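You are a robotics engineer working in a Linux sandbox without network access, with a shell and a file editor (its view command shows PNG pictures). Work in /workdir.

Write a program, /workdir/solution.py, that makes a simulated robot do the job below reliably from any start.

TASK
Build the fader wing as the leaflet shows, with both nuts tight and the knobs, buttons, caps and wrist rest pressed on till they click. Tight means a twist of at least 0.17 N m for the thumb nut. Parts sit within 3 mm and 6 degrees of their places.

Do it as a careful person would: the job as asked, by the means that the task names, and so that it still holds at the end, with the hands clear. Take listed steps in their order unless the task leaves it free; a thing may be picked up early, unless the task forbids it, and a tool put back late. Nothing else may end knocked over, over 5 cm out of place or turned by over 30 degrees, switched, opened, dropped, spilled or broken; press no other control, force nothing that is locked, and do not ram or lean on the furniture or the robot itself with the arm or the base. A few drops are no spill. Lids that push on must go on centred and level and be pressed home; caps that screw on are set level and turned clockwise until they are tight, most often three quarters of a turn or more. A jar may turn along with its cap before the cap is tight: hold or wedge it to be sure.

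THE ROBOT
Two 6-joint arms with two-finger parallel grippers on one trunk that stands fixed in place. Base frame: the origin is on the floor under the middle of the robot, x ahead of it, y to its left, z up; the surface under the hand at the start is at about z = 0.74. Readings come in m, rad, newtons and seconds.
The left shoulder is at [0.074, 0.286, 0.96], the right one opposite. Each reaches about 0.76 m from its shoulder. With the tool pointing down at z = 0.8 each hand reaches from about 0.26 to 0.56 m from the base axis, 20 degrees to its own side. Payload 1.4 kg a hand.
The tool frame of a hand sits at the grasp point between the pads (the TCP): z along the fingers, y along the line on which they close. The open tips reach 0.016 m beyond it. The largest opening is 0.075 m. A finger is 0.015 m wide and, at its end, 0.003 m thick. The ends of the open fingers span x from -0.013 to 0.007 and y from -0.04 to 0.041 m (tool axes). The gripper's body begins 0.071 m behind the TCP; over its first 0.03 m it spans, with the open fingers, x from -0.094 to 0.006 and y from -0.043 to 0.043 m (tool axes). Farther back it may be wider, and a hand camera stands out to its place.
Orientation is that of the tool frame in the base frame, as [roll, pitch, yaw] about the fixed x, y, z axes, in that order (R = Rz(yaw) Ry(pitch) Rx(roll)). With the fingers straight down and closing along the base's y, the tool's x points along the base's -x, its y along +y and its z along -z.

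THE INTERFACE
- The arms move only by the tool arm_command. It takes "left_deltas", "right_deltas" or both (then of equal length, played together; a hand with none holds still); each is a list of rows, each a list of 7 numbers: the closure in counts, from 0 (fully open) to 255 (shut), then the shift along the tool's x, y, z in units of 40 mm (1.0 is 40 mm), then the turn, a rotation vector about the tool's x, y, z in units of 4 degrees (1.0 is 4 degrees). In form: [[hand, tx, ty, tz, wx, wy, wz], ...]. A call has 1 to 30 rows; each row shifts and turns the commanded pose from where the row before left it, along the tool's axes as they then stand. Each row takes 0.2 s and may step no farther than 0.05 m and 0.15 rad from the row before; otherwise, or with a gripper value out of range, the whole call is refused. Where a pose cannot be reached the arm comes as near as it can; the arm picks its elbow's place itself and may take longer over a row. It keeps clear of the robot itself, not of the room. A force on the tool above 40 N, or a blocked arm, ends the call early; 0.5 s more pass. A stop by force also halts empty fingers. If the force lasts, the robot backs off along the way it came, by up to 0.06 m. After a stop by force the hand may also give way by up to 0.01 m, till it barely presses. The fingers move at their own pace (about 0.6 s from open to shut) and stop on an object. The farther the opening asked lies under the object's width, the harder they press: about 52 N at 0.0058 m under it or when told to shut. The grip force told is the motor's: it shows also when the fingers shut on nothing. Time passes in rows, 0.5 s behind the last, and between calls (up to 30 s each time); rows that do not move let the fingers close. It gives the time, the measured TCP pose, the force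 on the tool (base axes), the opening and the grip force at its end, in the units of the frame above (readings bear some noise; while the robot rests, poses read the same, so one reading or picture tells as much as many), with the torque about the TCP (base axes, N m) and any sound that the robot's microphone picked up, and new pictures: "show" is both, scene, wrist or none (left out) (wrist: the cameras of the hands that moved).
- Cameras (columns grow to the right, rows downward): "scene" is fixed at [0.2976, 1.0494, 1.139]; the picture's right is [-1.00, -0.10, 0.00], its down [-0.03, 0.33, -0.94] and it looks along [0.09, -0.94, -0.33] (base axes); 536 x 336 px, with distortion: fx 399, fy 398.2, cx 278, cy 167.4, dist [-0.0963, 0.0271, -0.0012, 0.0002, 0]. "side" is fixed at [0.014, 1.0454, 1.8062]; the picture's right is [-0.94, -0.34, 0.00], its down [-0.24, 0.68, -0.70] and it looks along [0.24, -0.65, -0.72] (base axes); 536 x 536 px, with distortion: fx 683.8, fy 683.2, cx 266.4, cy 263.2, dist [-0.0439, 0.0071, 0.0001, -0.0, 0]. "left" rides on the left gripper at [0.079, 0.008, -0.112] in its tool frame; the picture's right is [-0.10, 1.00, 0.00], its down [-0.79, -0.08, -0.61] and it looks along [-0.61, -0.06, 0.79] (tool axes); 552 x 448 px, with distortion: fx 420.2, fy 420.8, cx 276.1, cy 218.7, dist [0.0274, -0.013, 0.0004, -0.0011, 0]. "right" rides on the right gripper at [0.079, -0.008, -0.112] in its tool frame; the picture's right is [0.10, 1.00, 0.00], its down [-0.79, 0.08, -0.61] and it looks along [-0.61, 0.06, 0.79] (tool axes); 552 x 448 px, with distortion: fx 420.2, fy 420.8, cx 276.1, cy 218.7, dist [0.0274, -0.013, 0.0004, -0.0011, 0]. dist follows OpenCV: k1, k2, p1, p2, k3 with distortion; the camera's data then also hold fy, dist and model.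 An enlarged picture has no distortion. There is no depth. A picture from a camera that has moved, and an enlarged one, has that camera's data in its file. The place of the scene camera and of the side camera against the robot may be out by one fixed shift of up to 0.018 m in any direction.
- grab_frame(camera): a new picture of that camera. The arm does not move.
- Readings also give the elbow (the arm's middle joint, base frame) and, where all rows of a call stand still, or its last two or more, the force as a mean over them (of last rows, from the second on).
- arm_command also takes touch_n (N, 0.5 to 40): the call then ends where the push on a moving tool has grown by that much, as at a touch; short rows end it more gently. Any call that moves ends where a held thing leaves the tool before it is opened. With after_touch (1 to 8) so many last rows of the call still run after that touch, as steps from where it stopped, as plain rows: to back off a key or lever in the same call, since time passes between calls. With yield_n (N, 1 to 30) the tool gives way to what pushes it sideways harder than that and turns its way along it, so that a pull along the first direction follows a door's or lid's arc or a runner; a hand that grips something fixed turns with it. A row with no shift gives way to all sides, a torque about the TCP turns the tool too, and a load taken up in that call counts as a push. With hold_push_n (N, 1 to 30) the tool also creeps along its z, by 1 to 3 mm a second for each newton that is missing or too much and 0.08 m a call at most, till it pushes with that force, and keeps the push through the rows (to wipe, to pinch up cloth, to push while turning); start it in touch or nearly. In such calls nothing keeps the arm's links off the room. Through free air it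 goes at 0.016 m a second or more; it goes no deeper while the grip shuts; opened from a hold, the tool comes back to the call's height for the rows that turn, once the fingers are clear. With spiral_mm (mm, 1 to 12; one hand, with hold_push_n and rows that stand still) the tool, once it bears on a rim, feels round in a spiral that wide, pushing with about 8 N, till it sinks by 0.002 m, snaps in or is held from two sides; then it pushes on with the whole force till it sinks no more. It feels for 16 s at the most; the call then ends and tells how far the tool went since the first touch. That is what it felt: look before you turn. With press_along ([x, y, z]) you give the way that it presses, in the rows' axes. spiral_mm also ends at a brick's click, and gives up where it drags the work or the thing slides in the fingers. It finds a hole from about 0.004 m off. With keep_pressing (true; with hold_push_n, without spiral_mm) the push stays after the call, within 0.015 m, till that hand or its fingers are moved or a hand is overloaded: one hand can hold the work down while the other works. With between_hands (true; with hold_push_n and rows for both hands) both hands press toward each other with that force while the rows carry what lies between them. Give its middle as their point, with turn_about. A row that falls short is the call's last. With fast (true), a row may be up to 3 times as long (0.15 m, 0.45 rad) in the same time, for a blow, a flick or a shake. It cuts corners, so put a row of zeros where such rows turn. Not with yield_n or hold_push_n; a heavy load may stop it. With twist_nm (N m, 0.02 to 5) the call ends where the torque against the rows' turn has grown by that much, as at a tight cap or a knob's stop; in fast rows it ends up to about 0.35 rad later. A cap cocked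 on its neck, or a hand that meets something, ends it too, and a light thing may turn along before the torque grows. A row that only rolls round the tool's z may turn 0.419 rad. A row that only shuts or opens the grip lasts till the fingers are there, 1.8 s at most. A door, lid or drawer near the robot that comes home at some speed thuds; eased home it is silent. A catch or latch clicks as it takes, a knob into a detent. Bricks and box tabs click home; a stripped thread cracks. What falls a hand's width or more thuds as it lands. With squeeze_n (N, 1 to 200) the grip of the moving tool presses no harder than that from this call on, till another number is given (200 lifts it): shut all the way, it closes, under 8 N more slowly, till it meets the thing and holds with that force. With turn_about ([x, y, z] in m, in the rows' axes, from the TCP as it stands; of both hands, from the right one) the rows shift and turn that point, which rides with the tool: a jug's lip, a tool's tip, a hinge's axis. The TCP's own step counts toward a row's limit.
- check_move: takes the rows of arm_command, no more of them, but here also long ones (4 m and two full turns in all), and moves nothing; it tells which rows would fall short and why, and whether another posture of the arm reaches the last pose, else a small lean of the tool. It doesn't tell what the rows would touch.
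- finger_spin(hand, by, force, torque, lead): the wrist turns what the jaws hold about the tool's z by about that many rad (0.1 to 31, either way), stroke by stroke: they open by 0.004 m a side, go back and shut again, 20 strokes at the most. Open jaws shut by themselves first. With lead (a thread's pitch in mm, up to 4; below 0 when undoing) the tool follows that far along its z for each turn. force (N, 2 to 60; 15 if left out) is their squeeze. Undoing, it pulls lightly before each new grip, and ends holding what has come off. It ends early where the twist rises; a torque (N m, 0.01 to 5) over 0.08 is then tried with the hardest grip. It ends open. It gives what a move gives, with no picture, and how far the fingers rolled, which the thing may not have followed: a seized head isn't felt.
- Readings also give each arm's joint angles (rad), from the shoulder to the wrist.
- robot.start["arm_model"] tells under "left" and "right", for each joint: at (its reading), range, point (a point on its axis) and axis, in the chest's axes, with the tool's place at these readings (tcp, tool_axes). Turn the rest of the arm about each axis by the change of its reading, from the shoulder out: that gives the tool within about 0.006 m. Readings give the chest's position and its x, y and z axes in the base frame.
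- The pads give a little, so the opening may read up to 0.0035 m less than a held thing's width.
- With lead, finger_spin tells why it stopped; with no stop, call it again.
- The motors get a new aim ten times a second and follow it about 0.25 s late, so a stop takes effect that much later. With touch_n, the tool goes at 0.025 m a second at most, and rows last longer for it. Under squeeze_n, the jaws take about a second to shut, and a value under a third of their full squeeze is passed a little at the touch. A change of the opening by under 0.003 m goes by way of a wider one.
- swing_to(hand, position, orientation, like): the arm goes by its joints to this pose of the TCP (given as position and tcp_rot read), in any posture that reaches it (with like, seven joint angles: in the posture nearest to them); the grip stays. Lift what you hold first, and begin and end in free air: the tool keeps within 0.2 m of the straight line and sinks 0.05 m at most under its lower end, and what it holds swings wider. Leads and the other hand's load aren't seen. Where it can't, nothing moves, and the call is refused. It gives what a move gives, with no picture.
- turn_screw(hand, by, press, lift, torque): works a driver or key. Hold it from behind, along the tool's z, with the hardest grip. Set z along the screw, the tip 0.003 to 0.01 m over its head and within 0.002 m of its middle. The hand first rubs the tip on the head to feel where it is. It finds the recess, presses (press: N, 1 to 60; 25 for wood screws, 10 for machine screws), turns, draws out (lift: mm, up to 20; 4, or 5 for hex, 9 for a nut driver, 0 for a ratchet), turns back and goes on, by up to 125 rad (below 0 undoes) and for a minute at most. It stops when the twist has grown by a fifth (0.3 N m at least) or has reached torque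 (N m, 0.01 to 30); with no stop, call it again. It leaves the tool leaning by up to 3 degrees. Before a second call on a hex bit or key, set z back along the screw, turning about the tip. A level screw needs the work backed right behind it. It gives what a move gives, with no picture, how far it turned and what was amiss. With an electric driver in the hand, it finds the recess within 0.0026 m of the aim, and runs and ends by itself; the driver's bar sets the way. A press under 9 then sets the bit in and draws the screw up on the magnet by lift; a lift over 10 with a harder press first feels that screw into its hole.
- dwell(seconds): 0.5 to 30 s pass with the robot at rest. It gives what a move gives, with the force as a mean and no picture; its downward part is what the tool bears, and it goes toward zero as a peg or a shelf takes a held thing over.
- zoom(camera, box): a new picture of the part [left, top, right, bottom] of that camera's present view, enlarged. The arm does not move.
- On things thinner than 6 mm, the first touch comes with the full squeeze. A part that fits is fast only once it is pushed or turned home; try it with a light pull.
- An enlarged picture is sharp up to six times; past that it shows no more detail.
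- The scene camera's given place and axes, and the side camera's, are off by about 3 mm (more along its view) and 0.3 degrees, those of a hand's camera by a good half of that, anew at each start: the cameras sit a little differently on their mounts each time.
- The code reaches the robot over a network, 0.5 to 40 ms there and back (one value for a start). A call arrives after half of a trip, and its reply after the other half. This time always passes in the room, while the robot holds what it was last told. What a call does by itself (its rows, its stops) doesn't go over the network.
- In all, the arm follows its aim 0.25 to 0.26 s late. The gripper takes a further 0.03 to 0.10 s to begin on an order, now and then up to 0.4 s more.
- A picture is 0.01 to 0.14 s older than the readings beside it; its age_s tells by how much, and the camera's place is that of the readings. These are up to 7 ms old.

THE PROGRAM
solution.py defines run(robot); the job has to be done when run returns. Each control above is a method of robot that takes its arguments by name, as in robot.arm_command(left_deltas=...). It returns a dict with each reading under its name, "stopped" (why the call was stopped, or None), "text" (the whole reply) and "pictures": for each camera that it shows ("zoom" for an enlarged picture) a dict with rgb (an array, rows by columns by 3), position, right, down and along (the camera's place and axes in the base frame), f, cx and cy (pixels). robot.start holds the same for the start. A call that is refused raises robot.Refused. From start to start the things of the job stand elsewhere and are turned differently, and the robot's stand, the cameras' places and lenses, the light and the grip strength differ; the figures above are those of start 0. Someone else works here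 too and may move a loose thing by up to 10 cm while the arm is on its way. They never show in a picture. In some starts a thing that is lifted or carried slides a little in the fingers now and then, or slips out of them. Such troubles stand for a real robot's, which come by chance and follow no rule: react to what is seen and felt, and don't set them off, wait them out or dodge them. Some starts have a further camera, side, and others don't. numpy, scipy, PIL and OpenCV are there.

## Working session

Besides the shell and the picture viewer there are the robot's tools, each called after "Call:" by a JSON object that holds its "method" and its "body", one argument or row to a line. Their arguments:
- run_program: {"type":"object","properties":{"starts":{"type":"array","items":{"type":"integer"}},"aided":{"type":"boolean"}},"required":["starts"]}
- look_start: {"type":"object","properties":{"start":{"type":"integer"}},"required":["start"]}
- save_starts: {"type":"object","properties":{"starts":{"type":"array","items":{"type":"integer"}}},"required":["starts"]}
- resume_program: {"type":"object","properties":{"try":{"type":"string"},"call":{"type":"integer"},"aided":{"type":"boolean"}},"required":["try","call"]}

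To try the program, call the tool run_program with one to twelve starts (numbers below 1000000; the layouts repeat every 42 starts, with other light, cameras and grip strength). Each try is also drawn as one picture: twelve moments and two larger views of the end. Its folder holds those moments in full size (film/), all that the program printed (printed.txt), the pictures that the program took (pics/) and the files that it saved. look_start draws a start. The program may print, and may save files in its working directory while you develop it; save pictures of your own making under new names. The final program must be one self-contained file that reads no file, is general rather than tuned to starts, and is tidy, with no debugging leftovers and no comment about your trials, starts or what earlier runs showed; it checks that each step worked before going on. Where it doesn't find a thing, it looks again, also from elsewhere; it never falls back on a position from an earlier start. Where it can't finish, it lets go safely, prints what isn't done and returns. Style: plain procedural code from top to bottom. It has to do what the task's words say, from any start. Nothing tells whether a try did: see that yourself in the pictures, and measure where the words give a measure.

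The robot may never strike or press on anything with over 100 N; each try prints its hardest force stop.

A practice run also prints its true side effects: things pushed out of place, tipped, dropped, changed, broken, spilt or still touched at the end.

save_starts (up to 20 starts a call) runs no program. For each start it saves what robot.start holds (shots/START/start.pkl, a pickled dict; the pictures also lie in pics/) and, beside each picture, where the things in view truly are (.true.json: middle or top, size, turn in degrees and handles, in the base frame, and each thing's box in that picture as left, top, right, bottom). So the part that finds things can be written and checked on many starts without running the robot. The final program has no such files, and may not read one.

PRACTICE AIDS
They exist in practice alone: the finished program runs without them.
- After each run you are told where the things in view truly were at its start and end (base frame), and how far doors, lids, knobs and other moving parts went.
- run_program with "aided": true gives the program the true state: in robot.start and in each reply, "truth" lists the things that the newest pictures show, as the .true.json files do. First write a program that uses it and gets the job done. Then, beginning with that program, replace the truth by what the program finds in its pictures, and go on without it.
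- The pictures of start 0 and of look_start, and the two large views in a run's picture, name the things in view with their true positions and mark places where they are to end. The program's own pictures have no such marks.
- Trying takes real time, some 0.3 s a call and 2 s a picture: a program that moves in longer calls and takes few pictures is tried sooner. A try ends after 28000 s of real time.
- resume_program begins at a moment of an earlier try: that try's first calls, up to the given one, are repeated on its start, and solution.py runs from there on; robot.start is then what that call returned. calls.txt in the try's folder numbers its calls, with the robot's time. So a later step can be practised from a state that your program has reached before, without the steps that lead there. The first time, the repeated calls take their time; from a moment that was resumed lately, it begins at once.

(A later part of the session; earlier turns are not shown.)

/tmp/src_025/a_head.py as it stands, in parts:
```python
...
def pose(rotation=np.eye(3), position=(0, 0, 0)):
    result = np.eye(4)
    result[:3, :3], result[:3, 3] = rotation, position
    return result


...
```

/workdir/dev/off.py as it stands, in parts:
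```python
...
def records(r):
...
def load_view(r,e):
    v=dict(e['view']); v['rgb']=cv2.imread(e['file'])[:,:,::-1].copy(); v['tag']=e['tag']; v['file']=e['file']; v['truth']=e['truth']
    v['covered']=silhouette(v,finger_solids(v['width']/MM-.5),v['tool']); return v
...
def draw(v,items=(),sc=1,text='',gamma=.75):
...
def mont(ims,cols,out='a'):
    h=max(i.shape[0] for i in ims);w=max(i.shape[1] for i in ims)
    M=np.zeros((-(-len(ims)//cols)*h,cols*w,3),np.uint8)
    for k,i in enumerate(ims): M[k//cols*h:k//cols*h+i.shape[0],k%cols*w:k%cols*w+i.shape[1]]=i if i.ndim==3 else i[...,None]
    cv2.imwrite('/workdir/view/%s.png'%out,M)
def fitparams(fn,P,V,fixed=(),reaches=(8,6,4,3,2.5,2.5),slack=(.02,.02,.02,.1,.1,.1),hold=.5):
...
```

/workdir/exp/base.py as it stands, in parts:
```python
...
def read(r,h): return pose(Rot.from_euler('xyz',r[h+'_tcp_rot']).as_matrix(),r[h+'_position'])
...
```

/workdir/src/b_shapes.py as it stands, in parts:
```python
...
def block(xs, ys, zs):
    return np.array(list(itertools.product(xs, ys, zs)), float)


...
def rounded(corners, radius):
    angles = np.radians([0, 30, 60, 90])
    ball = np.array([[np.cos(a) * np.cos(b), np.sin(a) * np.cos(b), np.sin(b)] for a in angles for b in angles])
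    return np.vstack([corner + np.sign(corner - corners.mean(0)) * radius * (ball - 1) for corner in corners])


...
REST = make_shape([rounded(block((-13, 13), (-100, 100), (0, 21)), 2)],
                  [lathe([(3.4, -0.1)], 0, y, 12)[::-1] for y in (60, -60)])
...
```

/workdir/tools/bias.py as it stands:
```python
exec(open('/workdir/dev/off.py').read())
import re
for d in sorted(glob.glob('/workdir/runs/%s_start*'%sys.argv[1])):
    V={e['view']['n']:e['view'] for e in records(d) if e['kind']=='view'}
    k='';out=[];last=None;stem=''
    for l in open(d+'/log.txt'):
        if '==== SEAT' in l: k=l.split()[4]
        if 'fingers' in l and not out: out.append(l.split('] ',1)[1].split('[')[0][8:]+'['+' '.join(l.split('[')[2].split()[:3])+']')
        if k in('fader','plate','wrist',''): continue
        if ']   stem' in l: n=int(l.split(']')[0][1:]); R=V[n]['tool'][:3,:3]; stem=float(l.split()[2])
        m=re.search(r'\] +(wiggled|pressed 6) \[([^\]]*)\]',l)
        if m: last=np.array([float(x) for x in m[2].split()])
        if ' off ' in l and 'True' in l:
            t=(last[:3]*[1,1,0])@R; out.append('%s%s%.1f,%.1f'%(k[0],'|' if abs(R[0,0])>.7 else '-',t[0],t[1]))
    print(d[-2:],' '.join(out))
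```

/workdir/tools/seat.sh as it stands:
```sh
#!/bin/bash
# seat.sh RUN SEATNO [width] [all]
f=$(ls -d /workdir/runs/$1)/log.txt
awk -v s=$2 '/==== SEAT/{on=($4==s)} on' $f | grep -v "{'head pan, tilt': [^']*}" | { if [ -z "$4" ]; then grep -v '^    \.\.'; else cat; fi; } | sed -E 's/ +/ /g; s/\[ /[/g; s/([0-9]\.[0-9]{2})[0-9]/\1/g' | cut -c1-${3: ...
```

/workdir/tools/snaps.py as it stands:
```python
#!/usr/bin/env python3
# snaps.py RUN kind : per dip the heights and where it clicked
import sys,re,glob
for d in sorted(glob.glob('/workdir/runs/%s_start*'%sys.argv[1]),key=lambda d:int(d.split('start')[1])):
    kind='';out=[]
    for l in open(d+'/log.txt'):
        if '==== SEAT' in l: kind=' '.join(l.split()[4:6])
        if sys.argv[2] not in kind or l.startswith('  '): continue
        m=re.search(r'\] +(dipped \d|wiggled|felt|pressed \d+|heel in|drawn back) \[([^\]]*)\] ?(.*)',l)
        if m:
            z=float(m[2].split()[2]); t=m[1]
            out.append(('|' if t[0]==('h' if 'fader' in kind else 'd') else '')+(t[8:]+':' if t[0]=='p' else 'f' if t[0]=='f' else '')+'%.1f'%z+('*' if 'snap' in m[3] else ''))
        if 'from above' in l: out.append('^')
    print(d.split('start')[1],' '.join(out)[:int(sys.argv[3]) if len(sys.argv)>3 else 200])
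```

```bash
cd /workdir && python3 tools/snaps.py 026 "wrist rest" 400 2>&1 | grep "|" ; python3 tools/snaps.py 026 wrist 400 2>&1 | grep "|"; tools/seat.sh 026_start13 19 120 | grep -v "survey \|chassis\|sag\|wiggled" | head -60
```

```text
13 |3.2 3.0 2.9 2.9 f2.5 |2.8 3.0 3.0 3.1 f2.6 |2.6 2.4 2.5 2.3 f2.0 |2.6 2.3 2.2 2.2 f1.9 |3.3 3.4 3.3 3.2 f2.5 |2.9 2.9 2.7 2.7 f2.4 |3.0 3.2 3.2 3.2 f2.7 |2.9 1.3 0.8 6:0.2 13:-5.7 20:-6.7 28:-9.6 ^ 6:-0.5*
46 |3.2 3.4 3.3 3.4 f2.9 |3.4 2.6 2.1 0.5 6:-3.5 13:-4.6 20:-5.1 28:-7.0 ^ 6:-0.3*
48 |2.6 0.3 6:-3.4 13:-6.7 20:-7.3 ^ 6:0.2 13:-1.4*
52 |7.8 8.1 8.0 5.1 f-0.5 6:-5.2 13:-6.6 20:-7.6 ^ 6:-0.3*
56 |1.9 0.2 6:-6.4 13:-7.6 ^ 6:-0.0*
13 |3.2 3.0 2.9 2.9 f2.5 |2.8 3.0 3.0 3.1 f2.6 |2.6 2.4 2.5 2.3 f2.0 |2.6 2.3 2.2 2.2 f1.9 |3.3 3.4 3.3 3.2 f2.5 |2.9 2.9 2.7 2.7 f2.4 |3.0 3.2 3.2 3.2 f2.7 |2.9 1.3 0.8 6:0.2 13:-5.7 20:-6.7 28:-9.6 ^ 6:-0.5*
46 |3.2 3.4 3.3 3.4 f2.9 |3.4 2.6 2.1 0.5 6:-3.5 13:-4.6 20:-5.1 28:-7.0 ^ 6:-0.3*
48 |2.6 0.3 6:-3.4 13:-6.7 20:-7.3 ^ 6:0.2 13:-1.4*
52 |7.8 8.1 8.0 5.1 f-0.5 6:-5.2 13:-6.6 20:-7.6 ^ 6:-0.3*
56 |1.9 0.2 6:-6.4 13:-7.6 ^ 6:-0.0*
[1217] ==== SEAT 19 wrist rest t 2266.60 cpu 167.79 wall 3638.02 MB 219
[1217] MOVE wrist rest left seat_goals 0.42 [321. 548.2 749.1] z [0. 0. -1.]
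[1220] locate wrist rest 1.04 [0.7 0.4 -0.9 -0.1 0.1 3.1] tilt 0 1
[1224] grip 0.53 opening 44.00 width 25.30 26.00
[1230] held 0.95 [-1.1 0.1 -0.1 0.4 2.2 2. ] width 25.30
[1239] dipped 0 [0.1 -0.5 3.2 12. 18.5 -3.5]
[1243] felt [0.6 -0.1 2.5 1.1 12.6 1.3] 
[1247] held 0.90 [-0.7 0. -0.2 1.4 9.4 1.1] width 25.30
[1257] dipped 1 [-0.4 -0.7 2.8 12.7 14.1 -1.3]
[1261] felt [-0.1 -0.5 2.6 9.2 13.2 -0.1] 
[1265] held 0.95 [-0.3 -0. 0.1 -1.9 -0.5 -1.2] width 25.30
[1268] dipped 2 [-0.7 0.9 2.6 2.3 19.5 0.3]
[1272] felt [1.5 0.4 2. 5.7 5.9 5.7] 
[1276] held 0.95 [-1.1 0. 0.3 -4.6 2.6 -0.8] width 25.30
[1287] dipped 3 [-0.5 1.4 2.6 7. 25. 4.7]
[1291] felt [-0.2 0.1 1.9 8.2 15.9 3.2] 
[1295] held 0.97 [-0.2 0.1 -0.5 7.8 9.6 2.3] width 25.30
[1302] dipped 4 [-0.4 0.3 3.3 12.8 18.4 -0. ]
[1306] felt [-0.2 -0.2 2.5 10.9 15.4 0.1] 
[1309] held 0.94 [-2.1 0. -0.4 4.9 14.7 1.8] width 25.30
[1309] aside 0.06 [322.4 537.9 749.1] tilt 0
[1313] held 0.96 [0.5 -0.5 2.6 3.8 -14.7 -4.6] width 25.30
[1320] MOVE wrist rest left seat_goals 0.42 [322.4 537.9 749.1] z [0. -0. -1.]
[1323] locate wrist rest 1.03 [0.9 -3. -0.9 -0.1 0. -1.8] tilt 0 1
[1332] grip 0.86 opening 44.00 width 25.30 26.00
[1338] held 0.97 [-0.1 0.1 0.1 -2.6 6.1 4.4] width 25.30
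[1350] dipped 0 [-0.9 0.1 2.9 2.7 17. 2. ]
[1354] felt [-0.5 -0.3 2.4 3. 11.7 2.4] 
[1358] held 0.96 [0.7 0.1 -0.3 1.7 -0.7 -0.5] width 25.30
[1366] dipped 1 [-0.7 0.9 3. 2.1 13.7 3.4]
[1370] felt [-1.2 -0.6 2.7 3.3 13. 4.2] 
[1374] held 0.96 [-0.4 -0. 0.3 -7.1 -3.4 -1.8] width 25.30
[1383] dipped 2 [-0.7 -0.9 2.9 4.6 15.8 -1.8]
[1386] pressed 6 [1.3 -1.7 0.2 -2.7 1.5 -0.3] 
[1387] pressed 13 [1.1 -2.1 -5.7 -6. 4. 0.1] 
[1388] pressed 20 [0.4 -2.2 -6.7 -7.7 5.4 0.2] 
[1389] pressed 28 [-2.8 -2.1 -9.6 -5.8 17.1 -0.2] 
[1395] inspect 0.97 [0.2 -0. -1.1 -2.4 9.3 2.2]
[1400] from above
[1401] !! arm_command {'heard': 'snap'}
[1401] pressed 6 [-0.2 -1. -0.5 -0.2 6.4 -3.1] snap
[1406] inspect 0.97 [0.3 -0. -1.5 1.9 11.8 2.1]
[1406] off [0. 0. 0.] True
```

```bash
cd /workdir && for d in runs/025_start{0,1,3,7,13,15,44,50,59,60} runs/026_start{13,46,48,52,56}; do echo -n "${d##*/} "; awk '/==== SEAT/{on=($5=="wrist")} on' $d/log.txt | tr -d '[]' | awk '/ dipped /{n++} /wiggled/{w=$3","$4","$5" yaw "$8} /pressed 6/&&!p{p=1; printf "dips %d last wiggle %s | p6 %s,%s,%s yaw %s | ",n,w,$4,$5,$6,$9} /inspect/{i=$4","$5","$6" r "$7","$8","$9} END{print "insp",i}'; done; python3 dev/show.py 2 1 026_13:1230,1236,1395,1406
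```

```text
025_start0 dips 1 last wiggle -0.3,-0.3,1.3 yaw -3.4 | p6 -0.4,0.5,-3.2 yaw -2.8 | insp 0.2,-0.,-2.2 r 0.8,9.1,-3.3
025_start1 dips 1 last wiggle 0.4,-0.1,-3.9 yaw -0.4 | p6 -0.2,-0.5,-5.5 yaw 1.7 | insp 0.,0.,-2.2 r 2.2,-0.3,-3.6
025_start3 dips 3 last wiggle 0.7,-1.3,1. yaw -3.5 | p6 0.1,-1.2,-4.6 yaw -2.9 | insp 0.1,-0.,-2.5 r 1.4,3.3,0.8
025_start7 dips 5 last wiggle -0.7,1.,-0.1 yaw 9.2 | p6 -1.4,0.5,-5.7 yaw 6. | insp 0.,-0.,-2.5 r 2.5,1.6,0.
025_start13 insp 
025_start15 dips 1 last wiggle 1.4,-2.3,0.2 yaw -0.8 | p6 0.8,-2.8,-3.5 yaw -3.4 | insp 0.2,-0.,-2.9 r 1.1,10.7,-3.6
025_start44 dips 1 last wiggle 1.,0.6,-0.3 yaw -0.3 | p6 0.7,0.4,-1. yaw -0.7 | insp 0.3,-0.,-3.1 r 0.6,13.4,-5.5
025_start50 dips 2 last wiggle -0.5,-1.9,1.3 yaw -4.6 | p6 -0.9,-1.6,-4.1 yaw -4.9 | insp 0.1,-0.,-2.2 r -0.7,4.,0.6
025_start59 dips 1 last wiggle -0.3,-1.5,1.2 yaw -2.6 | p6 -0.5,-0.9,-3. yaw -0.2 | insp 0.2,-0.,-2.4 r -1.2,10.1,-0.6
025_start60 dips 1 last wiggle 0.2,-2.,-2.6 yaw -4.9 | p6 -0.,-0.8,-5.4 yaw -1.2 | insp 0.3,-0.,-2.3 r -1.5,14.1,1.7
026_start13 dips 8 last wiggle 1.8,-0.9,0.8 yaw 0.6 | p6 1.3,-1.7,0.2 yaw -0.3 | insp 0.3,-0.,-1.5 r 1.9,11.8,2.1
026_start46 dips 2 last wiggle 0.6,-3.3,0.5 yaw -6.4 | p6 0.8,-2.,-3.5 yaw -2.4 | insp 0.3,-0.,-1.9 r -1.4,15.3,1.5
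026_start48 dips 1 last wiggle 1.9,-1.3,0.3 yaw -2.2 | p6 2.1,-0.9,-3.4 yaw 1.2 | insp 0.3,-0.,-2. r -1.7,12.5,2.7
026_start52 dips 1 last wiggle 2.5,-4.7,5.1 yaw -4.9 | p6 0.7,-1.2,-5.2 yaw -1.1 | insp 0.2,-0.,-2.2 r -0.4,8.3,-1.4
026_start56 dips 1 last wiggle 1.2,0.6,0.2 yaw 1.5 | p6 1.1,0.6,-6.4 yaw -0.8 | insp 0.1,-0.,-2.1 r -0.7,4.1,-0.1
```

View /workdir/view/a.png

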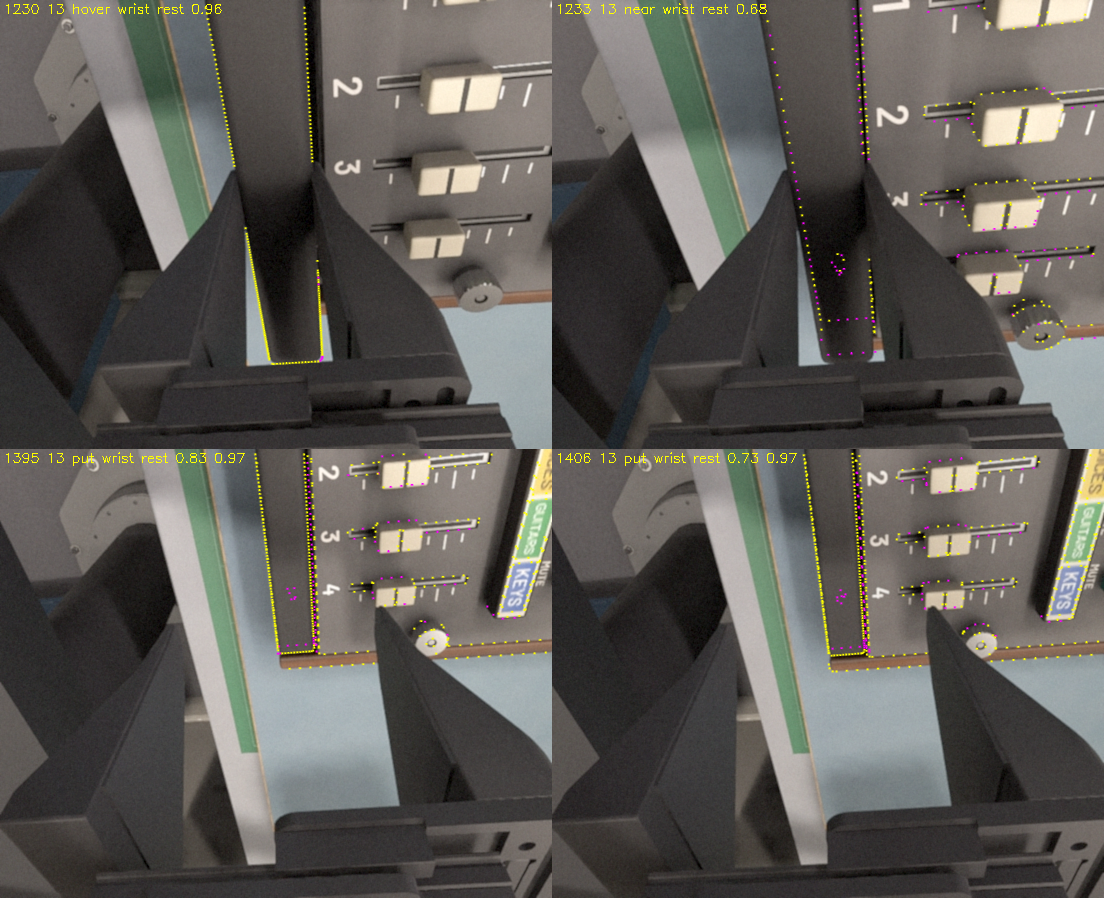

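```bash
cd /workdir && python3 tools/bias.py 026 | cut -c1-220; for a in "58 15" "54 10" "54 11" "9 12" "9 13" "46 15" "46 6"; do set -- $a; echo "== $a"; tools/seat.sh 026_start$1 $2 100 | grep "held\|stem\|felt\|dipped\|pressed 6\|aside\|not \|cannot\|holds" | sed 's/^\[[0-9]*\] //' | tr -d '[]' | awk '$1=="held"||$1=="stem"{printf "%s %s(%s,%s,%s) ",$1,$2,$3,$4,$5;next} $1=="felt"{printf "felt(%s,%s,%s)\n",$2,$3,$4;next} {printf "%s%s(%s,%s,%s) ",$1,$2,$3,$4,$5}'; echo; done
```

```text
13 0.673 [0. 0. -1.] n|-0.8,-0.8 n|-1.8,-0.4 b-0.1,0.1 b--1.6,0.1 b--1.1,0.3 b--2.3,-0.2 r--2.1,0.8 y|-0.1,0.9 g--0.7,0.4 b|-0.7,0.4 c|0.2,0.8 c|-1.5,-0.9 c|-1.5,-2.3 c|-0.3,-2.1
44 0.671 [0.8 -0.9 -0.1] n|0.0,-0.5 n|-0.4,-0.6 b|0.0,-2.2 b|-0.9,1.6 b--0.1,-0.8 b--0.2,-1.5 r-1.4,-0.9 y--0.9,-0.8 g-0.9,-0.8 b-1.6,-1.1 c|-1.3,0.2 c|-0.7,-0.6 c|-1.0,-0.0 c|0.6,-1.7
46 0.692 [0.2 0.9 -0.9] n|-1.0,-0.6 n|-2.2,-0.2 b|-0.7,0.3 b--1.7,0.6 b-0.7,0.6 b--1.1,-0.1 r--0.6,0.3 y|-0.6,-0.7 g|-0.6,-0.4 b|-0.7,0.9 c|-0.6,-0.8 c|-1.1,-0.8 c|-1.7,-0.8 c|-1.0,0.0
47 0.665 [0.9 -0.6 -1.7] n|-0.7,-0.1
48 0.665 [0. 0.9 -1.1] n|-0.8,0.2 n|-1.9,-0.9 b--0.6,1.2 b--0.8,0.7 b--1.7,0.8 b--1.8,0.6 r|-0.6,0.5 y--0.8,0.4 g|-0.7,-0.4 b|0.6,0.0 c|0.2,0.2 c|-1.4,-0.6 c--2.4,1.1 c--1.7,-0.1
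52 0.671 [-0.3 -0.5 0.2] n|-1.2,-0.2 n|-0.7,-0.6 b|-1.1,-1.0 b|-0.7,0.1 b|-0.4,-1.2 b|-0.2,-0.4 r|-0.6,-0.5 y--0.6,-0.2 g|-0.4,0.4 b|0.6,0.3 c|-0.3,0.9 c--0.8,0.2 c|-0.9,-0.5 c|-1.5,0.1
53 0.667 [0.6 0.1 -0.9] n|-0.9,0.9 n|-1.2,1.8 b--1.3,0.3 b-0.2,0.7 b--0.7,-0.8 b|-0.9,0.8 r|-0.5,2.0 y|-0.3,1.3 g|-0.5,-0.5 b|0.2,-0.8 c|-0.5,-1.1 c-1.5,0.9 c|-1.4,-0.2
54 0.676 [-0.5 -0.2 -1.3] n|-0.7,-1.0 n|-0.6,-0.4 b|-2.1,0.5 b|-0.6,-0.8 b|-0.5,-1.5 b-0.8,0.9 r--0.7,-0.1 y--0.9,0.1 g--2.0,0.1 b--2.9,0.3 c|-0.7,-0.1 c|-0.4,-0.3
56 0.704 [0.4 -0.3 -0.] n|-0.7,0.5 n|-0.9,-0.2 b--1.1,-0.7 b|0.4,0.1 b--1.9,-0.9 b|0.1,0.5 r|-0.7,2.2 y|0.0,0.4 g|-0.3,1.0 b|0.2,-0.7 c|-1.5,2.1 c|-1.4,0.6 c|-1.6,-0.2 c|0.1,-0.6
58 0.663 [0. 0.6 -1.1] n|-1.8,-0.4 n--3.4,0.3 b--1.0,0.5 b-0.2,0.3 b|0.4,-2.2 b|-1.2,0.9 r--1.2,1.1 y|-0.4,-0.3 g|-0.1,0.8 b|0.2,-1.8 c|0.8,-1.2 c--1.2,0.3
59 0.692 [-1.7 -0.7 1.2] n|-1.6,0.3 n|-0.9,0.2 b|-1.9,-0.2
t9 0.690 [-0.3 0.9 -1.2] n|-1.7,-0.2 n|-1.8,-0.3 b--2.0,0.1 b|-1.0,-0.8 b--0.9,0.9 b|-0.6,-1.9 r--0.7,1.9 y--2.1,1.4 g--2.0,1.1 b--1.5,0.8 c|-1.6,0.9 c|-1.2,-1.4 c|-1.0,-0.2 c|-0.6,0.1
== 58 15
held 0.89(-1.9,0.2,0.6) stem 0.65(-0.4,-0.2,-0.) dipped0(0.3,0.6,10.3) pressed6(1.9,0.5,0.8) held 0.71(0.1,-0.1,-0.1) stem 0.72(-0.5,0.1,-0.) dipped1(1.,-0.1,10.) pressed6(1.9,-0.6,0.8) held 0.89(-0.1,0.,-0.3) stem 0.75(-0.4,-0.,-0.) dipped2(-0.4,0.2,10.7) felt(1.7,0.1,1.8)
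pressed6(2.3,0.5,1.) held 0.75(1.3,0.1,-0.2) stem 0.70(-0.1,0.3,-0.) dipped3(-0.6,1.7,8.8) pressed6(-0.8,-1.2,1.) 
== 54 10
held 0.98(0.6,-0.1,-0.1) aside0.14(263.9,-22.5,749.) held 0.99(-0.,-0.,0.) held 0.98(-1.5,-0.1,-0.) stem 0.62(-0.1,-0.4,0.) dipped0(0.5,1.5,4.2) felt(0.3,-0.4,3.2)
pressed6(0.8,1.5,3.2) held 0.97(-0.1,-0.,0.1) stem 0.59(0.,-0.4,0.) dipped1(0.2,1.9,4.) felt(0.1,-0.1,3.1)
pressed6(0.5,0.4,3.4) held 0.99(-0.,-0.,0.) stem 0.59(-0.,-0.4,0.) dipped2(-0.1,1.6,3.3) pressed6(0.9,0.8,-2.2) 
== 54 11
held 0.87(0.6,-0.,-0.3) stem 0.56(0.4,-0.1,0.) dipped0(0.7,1.1,10.2) felt(1.,0.9,8.9)
held 0.91(0.1,0.,-0.1) stem 0.53(0.1,-0.1,0.) dipped1(-1.4,-1.1,8.8) pressed6(-0.1,-0.7,-0.9) 
== 9 12
held 0.93(-1.8,-0.2,2.9) aside0.34(309.2,29.4,749.1) held 0.99(-0.,0.,-0.) held 0.88(-1.,0.4,-0.5) stem 0.53(0.,0.,-0.) dipped0(-0.7,-0.2,9.5) felt(0.4,0.3,7.9)
pressed6(0.8,0.6,8.3) held 0.87(0.,0.,-0.2) stem 0.56(0.,-0.1,0.) dipped1(-0.7,-1.6,8.6) pressed6(0.8,-2.4,-1.5) 
== 9 13
held 0.93(-0.7,0.3,-0.5) stem 0.52(0.2,0.1,-0.) dipped0(-0.2,0.,10.2) felt(2.1,-0.3,8.7)
held 0.95(0.1,0.,-0.2) stem 0.61(0.3,-0.1,-0.) dipped1(-0.6,1.8,9.8) pressed6(-0.1,-2.3,-1.1) 
== 46 15
held 0.81(-2.7,0.2,-0.) stem 0.29(0.1,0.3,0.) dipped0(0.8,-0.9,7.2) pressed6(0.7,-0.9,1.1) held 0.88(1.4,0.1,-0.5) stem 0.85(-0.5,-0.,-0.) dipped1(0.9,-0.1,8.3) pressed6(0.6,-0.8,0.7) 
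== 46 6
held 0.79(-0.5,-0.1,-0.) aside0.18(312.4,13.1,749.1) held 0.84(0.2,-0.,-0.3) held 0.81(-1.,0.3,-0.1) stem 0.23(-0.2,0.2,-0.) dipped0(-0.5,1.1,7.2) felt(-0.3,-0.2,7.2)
held 0.83(-0.,0.,-0.) stem 0.35(-0.,0.2,-0.) dipped1(-0.2,-1.1,6.9) 
```

```bash
cd /workdir && for a in "9 2" "54 1" "47 2" "47 3"; do set -- $a; echo "== $a"; tools/seat.sh 026_start$1 $2 100 | grep "MOVE\|held\|heel\|drawn\|felt\|dipped\|aside\|not \|cannot\|holds\|inspect\|!!\|grip" | tr -d '[]' | awk '$2=="held"||$2=="inspect"{printf "%s %s(%s,%s,%s p%s) ",$2,$3,$4,$5,$6,$8;next} $2=="felt"{printf "felt(%s,%s,%s p%s y%s)\n",$3,$4,$5,$7,$8;next} $2=="MOVE"||$2=="!!"||$2=="grip"{printf "\n%s ",$0;next} {printf "%s%s(%s,%s,%s p%s) ",$2,$3,$4,$5,$6,$8}'; echo; done
```

```text
== 9 2

281 MOVE fader left seat_goals 1.95 511.6 -56.7 749.  z 0.4 0. -0.9 
289 grip 0.82 opening 33.40 width 15.10 15.40 held 0.89(0.,0.4,0.1 p3.2) heelin(0.4,-0.5,3.3 p-49.4) drawnback(-0.7,0.5,5.4 p-73.3) dipped0(0.4,1.2,2.1 p-1.7) inspect 0.43(0.1,0.1,0.5 p-0.6) 
337 MOVE fader left seat_goals 0.33 398.5 213. 759.7 z -0.1 0. -1.  
350 grip 0.67 opening 33.40 width 15.10 15.40 held 0.84(-0.9,0.,-0.3 p-21.7) heelin(-0.5,0.3,4.5 p-38.6) drawnback(-3.2,0.6,6.4 p-60.7) dipped0(-3.1,0.8,5.1 p9.5) felt(2.9,-3.6,3.5 p-12.3 y-4.3)
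held 0.83(0.,-0.1,-0.1 p-3.) heelin(1.,-0.8,1.9 p-54.) drawnback(-0.1,-0.6,4.1 p-75.6) dipped1(-3.3,-1.6,2.4 p14.) inspect 0.65(-2.,0.1,3.6 p55.8) 
405 MOVE fader left seat_goals 0.01 397.5 208.6 763.3 z -0.1 -0. -1.  
414 grip 1.21 opening 33.40 width 15.10 15.40 held 0.81(-1.2,0.2,-0.3 p-11.) heelin(-1.,-0.1,5.4 p-37.7) drawnback(-3.4,1.3,6.7 p-57.9) dipped0(-3.3,2.6,5.9 p11.3) inspect 0.68(-2.,0.1,3.7 p52.2) 
445 MOVE fader left seat_goals 0.01 397.3 209. 763.4 z -0.1 -0. -1.  
452 grip 0.78 opening 33.40 width 15.10 15.40 held 0.84(-0.3,0.3,-0.2 p-7.8) heelin(1.,-1.1,0.8 p-52.9) drawnback(0.5,-0.5,3.8 p-76.1) dipped0(0.3,-1.3,-1.6 p-4.5) inspect 0.86(0.1,-0.1,0.6 p-2.1) 
== 54 1

230 MOVE fader left seat_goals 1.13 466.2 -86.1 749.  z 0.4 -0. -0.9 
245 grip 1.34 opening 33.40 width 14.90 15.40 held 0.76(-1.7,0.2,1. p17.3) heelin(2.,-1.6,11. p-47.8) drawnback(2.9,-2.1,8.2 p-78.7) dipped0(2.8,-2.1,10. p-21.1) felt(3.1,-0.5,10.6 p-11.2 y-8.)
held 0.78(-1.6,0.1,0.9 p27.4) heelin(3.9,0.3,7.9 p-57.) drawnback(1.6,-0.3,6.6 p-76.1) dipped1(1.6,-0.7,9.2 p-16.9) felt(3.1,-0.9,9.9 p-12. y-6.1)
held 0.79(0.4,-0.2,-0.2 p3.3) heelin(1.4,-1.7,8.9 p-41.9) drawnback(0.7,-2.1,10.1 p-72.9) dipped2(-1.4,-1.1,9.8 p-3.9) felt(3.,0.2,9.6 p-10.4 y-5.2)
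held 0.80(-0.,-0.6,3.1 p21.9) heelin(0.3,-0.2,2. p-40.) drawnback(-0.9,-0.4,4.5 p-67.4) dipped3(0.3,-0.5,0.4 p0.5) inspect 0.85(0.1,-0.,0.2 p-4.3) 
== 47 2

291 MOVE fader left seat_goals 0.56 515.4 45.7 749.  z 0.4 -0. -0.9 
298 grip 0.58 opening 33.40 width 15.10 15.40 held 0.82(-0.9,-0.3,0.4 p4.7) heelin(-0.5,-1.1,1.7 p-46.1) drawnback(-1.6,-0.8,7. p-71.) dipped0(-4.3,-1.4,5.7 p9.8) felt(1.4,0.6,5.6 p-6.7 y0.4)
held 0.81(0.1,-0.1,-0. p4.7) heelin(-0.2,0.9,2.2 p-48.1) drawnback(-1.2,1.1,5.7 p-73.1) dipped1(-0.3,0.5,4.6 p-2.4) inspect 0.85(-0.1,-0.1,-0.1 p-1.3) 
== 47 3

352 MOVE fader right board_goals 1.07 250.1 -101.9 740.  z -0. 0.1 -1.  
365 grip 2.11 opening 33.40 width 15.10 15.40 held 0.79(0.,0.,-0.2 p-6.1) aside0.47(346.7,38.4,749. p0) held 0.83(0.4,0.1,0. p-16.2) 
375 MOVE fader left seat_goals 0.04 346.7 38.4 749.  z 0. -0. -1. 
385 grip 0.78 opening 33.40 width 15.10 15.40 held 0.84(-1.,-0.,-0.3 p-4.) heelin(-2.2,0.4,6.4 p-31.6) drawnback(-3.1,0.7,7.9 p-57.5) dipped0(-4.6,-0.7,4.1 p16.7) felt(-2.4,0.4,3.9 p11.3 y-2.2)
held 0.83(0.2,0.2,-0.2 p4.7) heelin(0.3,-0.4,0.2 p-43.3) drawnback(-0.4,0.4,4.9 p-72.) dipped1(0.,0.3,-1. p1.6) inspect 0.85(0.,-0.,0.5 p-3.5) 
```

```bash
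cd /workdir && tools/seat.sh 026_start58 15 110 | grep -v "chassis\|stem\|sag" | head -48; tools/seat.sh 026_start46 15 110 | grep -v "chassis\|stem\|sag"; python3 tools/snaps.py 026 cap 250 | cut -c1-230
```

```text
[1221] ==== SEAT 15 cap t 2269.20 cpu 154.03 wall 3850.63 MB 218
[1221] MOVE cap left seat_goals 1.03 [420.1 -104.7 749. ] z [0.4 0. -0.9]
[1224] locate cap 1.10 [-1.3 1.4 -0.9 0.1 0.1 2.5] tilt 0 1
[1230] grip 1.15 opening 31.00 width 12.20 13.00
[1236] held 0.89 [-1.9 0.2 0.6 -5.6 -106. 7.7] width 12.20
[1246] dipped 0 [0.3 0.6 10.3 8. 11.2 -3.4]
[1247] wiggled [2.3 -0.7 8.6 2.2 -0.4 -4.7] 
[1248] wiggled [2. -1.4 7.1 -0.1 -3.2 -10.4] 
[1250] pressed 6 [1.9 0.5 0.8 4.6 -3.8 -1.2] 
[1251] pressed 13 [1.2 0.8 -0.3 4.7 -0.9 -0.8] 
[1252] pressed 18 [0.1 -0.6 -1.2 6.7 2.1 -4.4] 
[1256] held 0.71 [0.1 -0.1 -0.1 5.9 2.7 2.8] width 12.20
[1262] dipped 1 [1. -0.1 10. 8.5 21.9 0.6]
[1263] wiggled [2.5 -0.9 5.6 1.7 3.2 -2.5] 
[1265] pressed 6 [1.9 -0.6 0.8 -1. -2.3 -1. ] 
[1266] pressed 13 [1.3 0.2 -0.2 -0.5 0.5 -0.1] 
[1267] pressed 18 [0.2 0.1 -1. 1.3 4.4 2.4] 
[1271] held 0.89 [-0.1 0. -0.3 -0.9 -30.5 -3.4] width 12.20
[1284] dipped 2 [-0.4 0.2 10.7 3.1 15.6 -0. ]
[1285] wiggled [1.7 -0.1 10. 4.6 0.3 -5.4] 
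[1286] wiggled [2.6 -0.5 9.2 -0.1 -1.6 -7.2] 
[1287] wiggled [2. -2.1 8.6 -0. -2.6 -12.6] 
[1288] felt [1.7 0.1 1.8 5.7 3.8 -1.5] 
[1289] pressed 6 [2.3 0.5 1. 5.7 1.8 1.5] 
[1290] pressed 13 [1.7 0.9 0.1 4.8 1.8 1.5] 
[1291] pressed 18 [0.3 -0.9 -0.5 4.9 1.7 -4.5] 
[1295] held 0.75 [1.3 0.1 -0.2 -0.2 124. -2.2] width 12.20
[1303] dipped 3 [-0.6 1.7 8.8 6.1 22.7 0.7]
[1304] wiggled [-0.7 -0.2 7.1 1.1 15.3 1.6] 
[1306] !! arm_command {'heard': 'snap'}
[1306] pressed 6 [-0.8 -1.2 1. -4.1 2.3 -0.1] snap
[1310] inspect 0.97 [0. 0.5 1.1 -8.1 -4.5 -2.6]
[1310] off [0. 0. 0.] True
[1131] ==== SEAT 15 cap t 2150.30 cpu 122.40 wall 3456.57 MB 211
[1131] MOVE cap left seat_goals 0.86 [338.5 -162.1 749. ] z [-0.1 -0.4 -0.9]
[1134] locate cap 1.17 [-1.9 1.8 -0.4 -0. 0.1 3.1] tilt 0 1
[1139] grip 0.46 opening 31.00 width 12.20 13.00
[1145] held 0.81 [-2.7 0.2 -0. 1.8 -126.6 0.9] width 12.20
[1154] dipped 0 [0.8 -0.9 7.2 3.8 8.8 -5.1]
[1155] wiggled [1.4 -1.5 5. 3.1 4.2 -4.2] 
[1157] pressed 6 [0.7 -0.9 1.1 0.8 -1. -2.1] 
[1158] pressed 13 [0.4 -0.6 0.2 -0.9 3. -1.9] 
[1159] pressed 18 [-0.2 -1.8 -0.7 -0.6 4. -5.5] 
[1163] held 0.88 [1.4 0.1 -0.5 -0.6 112. -1.4] width 12.20
[1169] dipped 1 [0.9 -0.1 8.3 2.3 15.5 0.6]
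[1170] wiggled [1.4 0.4 6.7 -1.5 7.9 -0.9] 
[1172] !! arm_command {'heard': 'snap'}
[1172] pressed 6 [0.6 -0.8 0.7 -4.2 -2.3 0.8] snap
[1176] inspect 0.97 [-0. 0.1 1.1 0.4 -7.5 -1.5]
[1176] off [0. 0. 0.] True
9 |8.7 6.0 |9.5 5.7 6:-0.4* |8.3 3.7 |8.4 4.9 6:1.0*
13 |7.6 5.8 |8.1 3.3 |8.6 4.9 |8.6 5.3 6:-0.1*
44 |9.7 7.3 6:1.7* |9.2 6.3 |8.6 4.3 |8.8 4.8
46 |7.2 5.0 6:1.1 13:0.2 18:-0.7 |8.3 6.7 6:0.7* |8.2 4.4 6:-0.3* |9.3 3.6 6:-0.1* |8.1 4.3 6:-0.1*
47 
48 |8.2 6.5 6:0.9* |8.7 5.7 6:-0.1* |9.1 4.3 |6.9 1.7 6:-2.1 13:-4.8*
52 |8.8 6.6 6:0.4* |7.3 4.2 |8.2 5.4 6:-0.1* |7.9 4.7
53 |8.7 4.2 6:0.9* |8.9 6.1 6:1.4* |9.0 5.6
54 |8.1 4.8 6:0.1* |8.2 4.7 6:-0.2*
56 |9.0 8.2 6.1 6:0.7* |8.6 3.3 6:0.4* |8.6 4.9 6:0.3* |10.0 7.5 6:1.6*
58 |10.3 8.6 7.1 6:0.8 13:-0.3 18:-1.2 |10.0 5.6 6:0.8 13:-0.2 18:-1.0 |10.7 10.0 9.2 8.6 f1.8 6:1.0 13:0.1 18:-0.5 |8.8 7.1 6:1.0* |8.4 5.1 6:-0.1*
59 
```

```bash
cd /workdir && python3 dev/show.py 3 .9 026_58:1236,1271,1295 026_46:1145,1163 026_54:250
```

```text
(no output)
```

View /workdir/view/a.png

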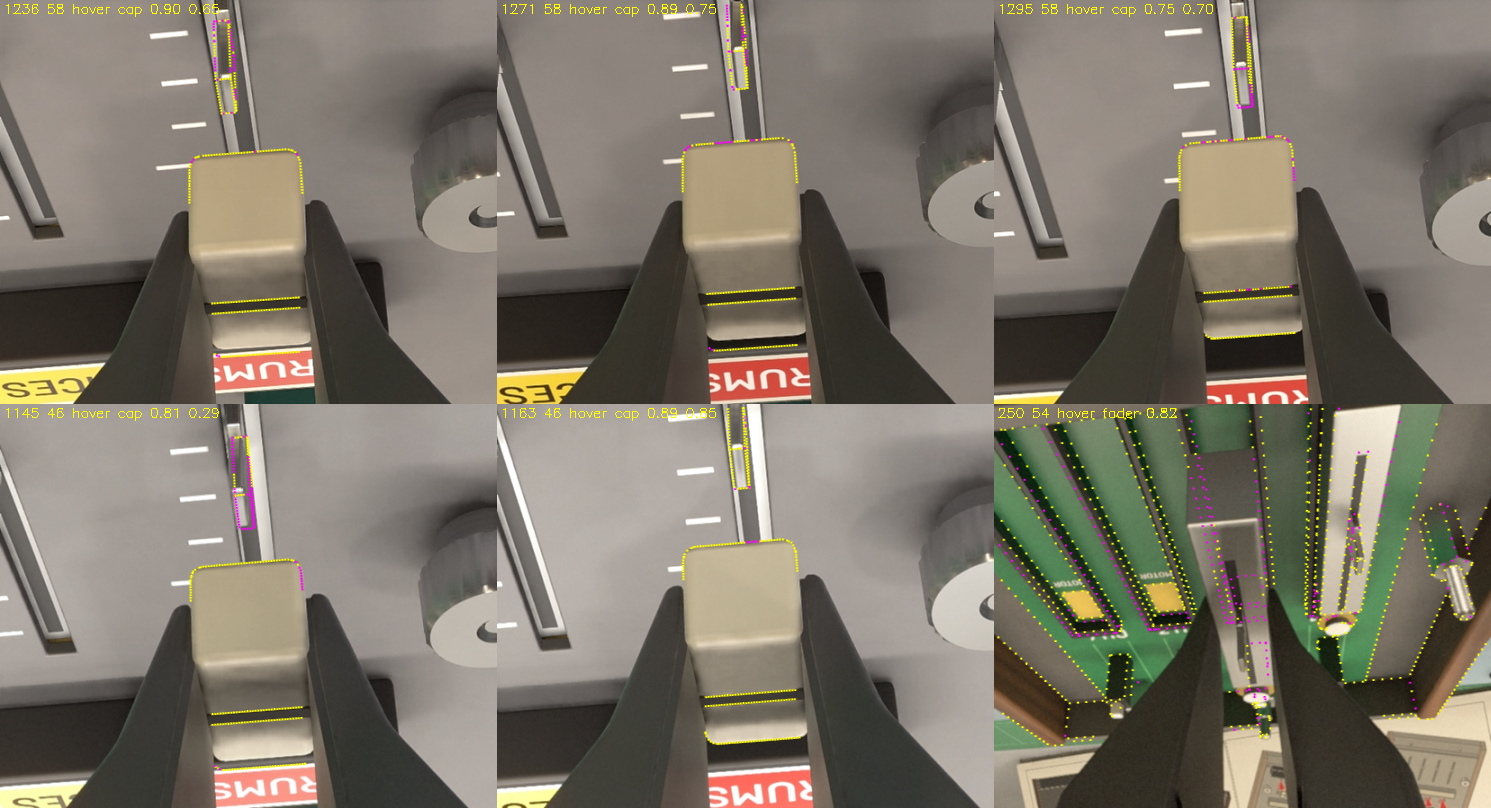

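```bash
cd /workdir && tools/seat.sh 026_start54 1 110 | grep "held\|locate\|sag\|chassis"; tools/seat.sh 026_start9 2 110 | grep -B2 "inspect" | head -3; python3 dev/show.py 3 .9 026_54:$(tools/seat.sh 026_start54 1 110 | grep "held\|locate" | sed 's/^\[\([0-9]*\)\].*/\1/' | tr '\n' ',' | sed 's/,$//') 026_9:$(tools/seat.sh 026_start9 2 110 | grep "inspect" | head -1| sed 's/^\[\([0-9]*\)\].*/\1/')
```

```text
[234] locate fader 0.81 [-0.7 -1.1 -0.2 -0. -0. -3.3] tilt 0 1
[234] sag 0.24
[250] chassis 0.81 [-0.7 -0.3 0.2 0.3 -1.6 -0.2]
[251] held 0.76 [-1.7 0.2 1. -0.8 17.3 4. ] width 14.90
[257] chassis 0.79 [-0.1 -0.4 0.5 -0.8 -1. -1.5]
[271] chassis 0.81 [0.2 0.5 -0.3 0.1 0.2 2.1]
[272] held 0.78 [-1.6 0.1 0.9 -1.8 27.4 -9.5] width 14.90
[277] chassis 0.78 [0.2 0.5 -0.2 -1.2 0.4 0.7]
[288] chassis 0.81 [-0.2 0.1 0.2 1. 0.1 0.3]
[289] held 0.79 [0.4 -0.2 -0.2 6.6 3.3 1.5] width 14.90
[295] chassis 0.78 [-0. -1.3 0.2 0.5 -1.1 -3.3]
[316] chassis 0.82 [0.8 2.1 -0.2 -0.3 1. 6.1]
[317] held 0.80 [-0. -0.6 3.1 9.1 21.9 -5.6] width 14.90
[322] chassis 0.78 [-1.1 -1.7 -0.2 0.1 0.4 -5.5]
[344] chassis 0.72 [1.2 -0.2 0.8 3. 0.3 0.3]
[315] wiggled [0.7 -1.1 0.3 4.1 -1.5 -4.3] 
[321] chassis 0.74 [0.6 0.9 0.2 -1.4 -0.4 1.5]
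[321] inspect 0.43 [0.1 0.1 0.5 17.7 -0.6 -0.4]
```

View /workdir/view/a.png

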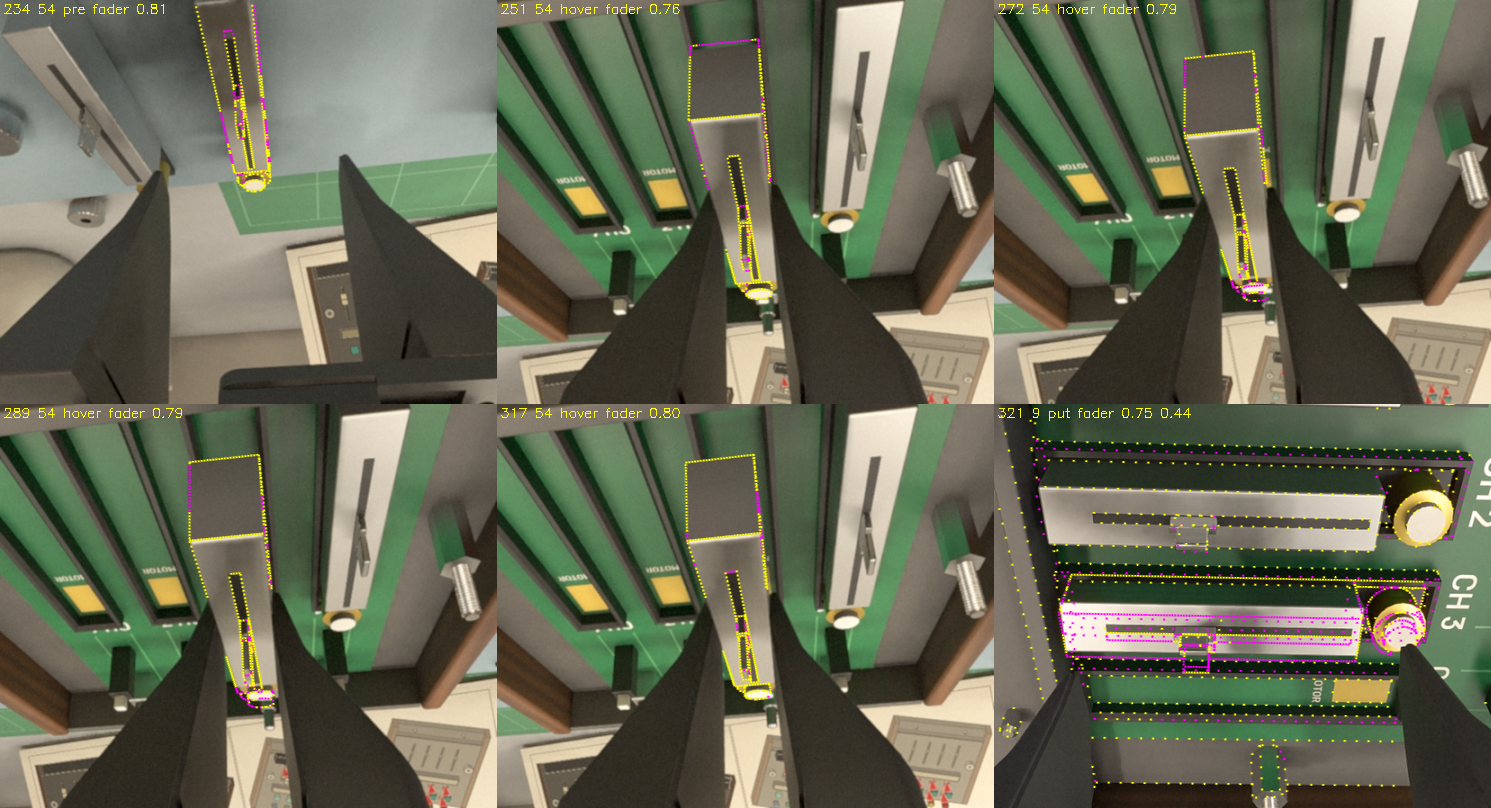

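```bash
cd /workdir && cat > /tmp/d4.py <<'EOF'
exec(open('/workdir/dev/off.py').read())
VS=[];VP=[];VL=[]
for d in sorted(glob.glob('runs/02[56]_start*')):
    R=records(d); V={e['view']['n']:e for e in R if e['kind']=='view'}
    for e in R:
        if e['kind'] in('part','fit') and e['name']=='wrist rest' and e['score']>.9 and e['pose'][2,2]>.99:
            v=load_view(d,V[e['view']]); v['T']=e['pose']
            if 'camera' in e: v['camera']=e['camera']
            (VS if e['kind']=='part' else VP if e['tag'].startswith('put') else VL if e['tag'].startswith('pre') else []).append(v)
print(len(VS),len(VP),len(VL))
fn=lambda P:([rounded(block((-P['w'],P['w']),(-P['l'],P['l']),(0,P['h'])),P['r'])],[])
for name,vs in(('survey',VS),('pre',VL),('all',VS+VL)):
    vs=[dict(v) for v in vs]
    for v in vs: v['T']=pose(v['T'][:3,:3],v['T'][:3,3])
    print(name); fitparams(fn,dict(w=13,l=100,h=21,r=2),vs,fixed=('h',) if name!='pre' else ('h','l'),reaches=(4,3,2.5,2.5),slack=(.01,.01,.0005,.002,.002,.05))
mont([draw(v,[(REST,v['T'])],3)[700:1344,500:1200] for v in VP[:3]]+[draw(v,[],3)[700:1344,500:1200] for v in VP[:3]],3)
EOF
python3 /tmp/d4.py | cut -c1-200
```

```text
20 28 13
survey
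{'w': 13.0, 'l': 99.94, 'h': 21.0, 'r': 4.31}
[1.0, 0.95, 1.0, 1.0, 1.0, 1.0, 0.94, 0.97, 1.0, 1.0, 0.99, 1.0, 1.0, 0.98, 1.0, 0.94, 1.0, 0.99, 0.96, 0.99]
pre
{'w': 12.55, 'l': 100.0, 'h': 21.0, 'r': 4.13}
[0.66, 0.68, 0.7, 0.84, 0.69, 0.64, 0.65, 0.69, 0.58, 0.72, 0.66, 0.66, 0.78]
all
{'w': 13.0, 'l': 99.94, 'h': 21.0, 'r': 4.27}
[1.0, 0.95, 1.0, 1.0, 1.0, 1.0, 0.94, 0.97, 1.0, 1.0, 0.98, 1.0, 1.0, 0.98, 1.0, 0.94, 1.0, 0.99, 0.96, 0.99, 1.0, 1.0, 1.0, 1.0, 1.0, 0.96, 1.0, 1.0, 1.0, 1.0, 1.0, 1.0, 1.0]
```

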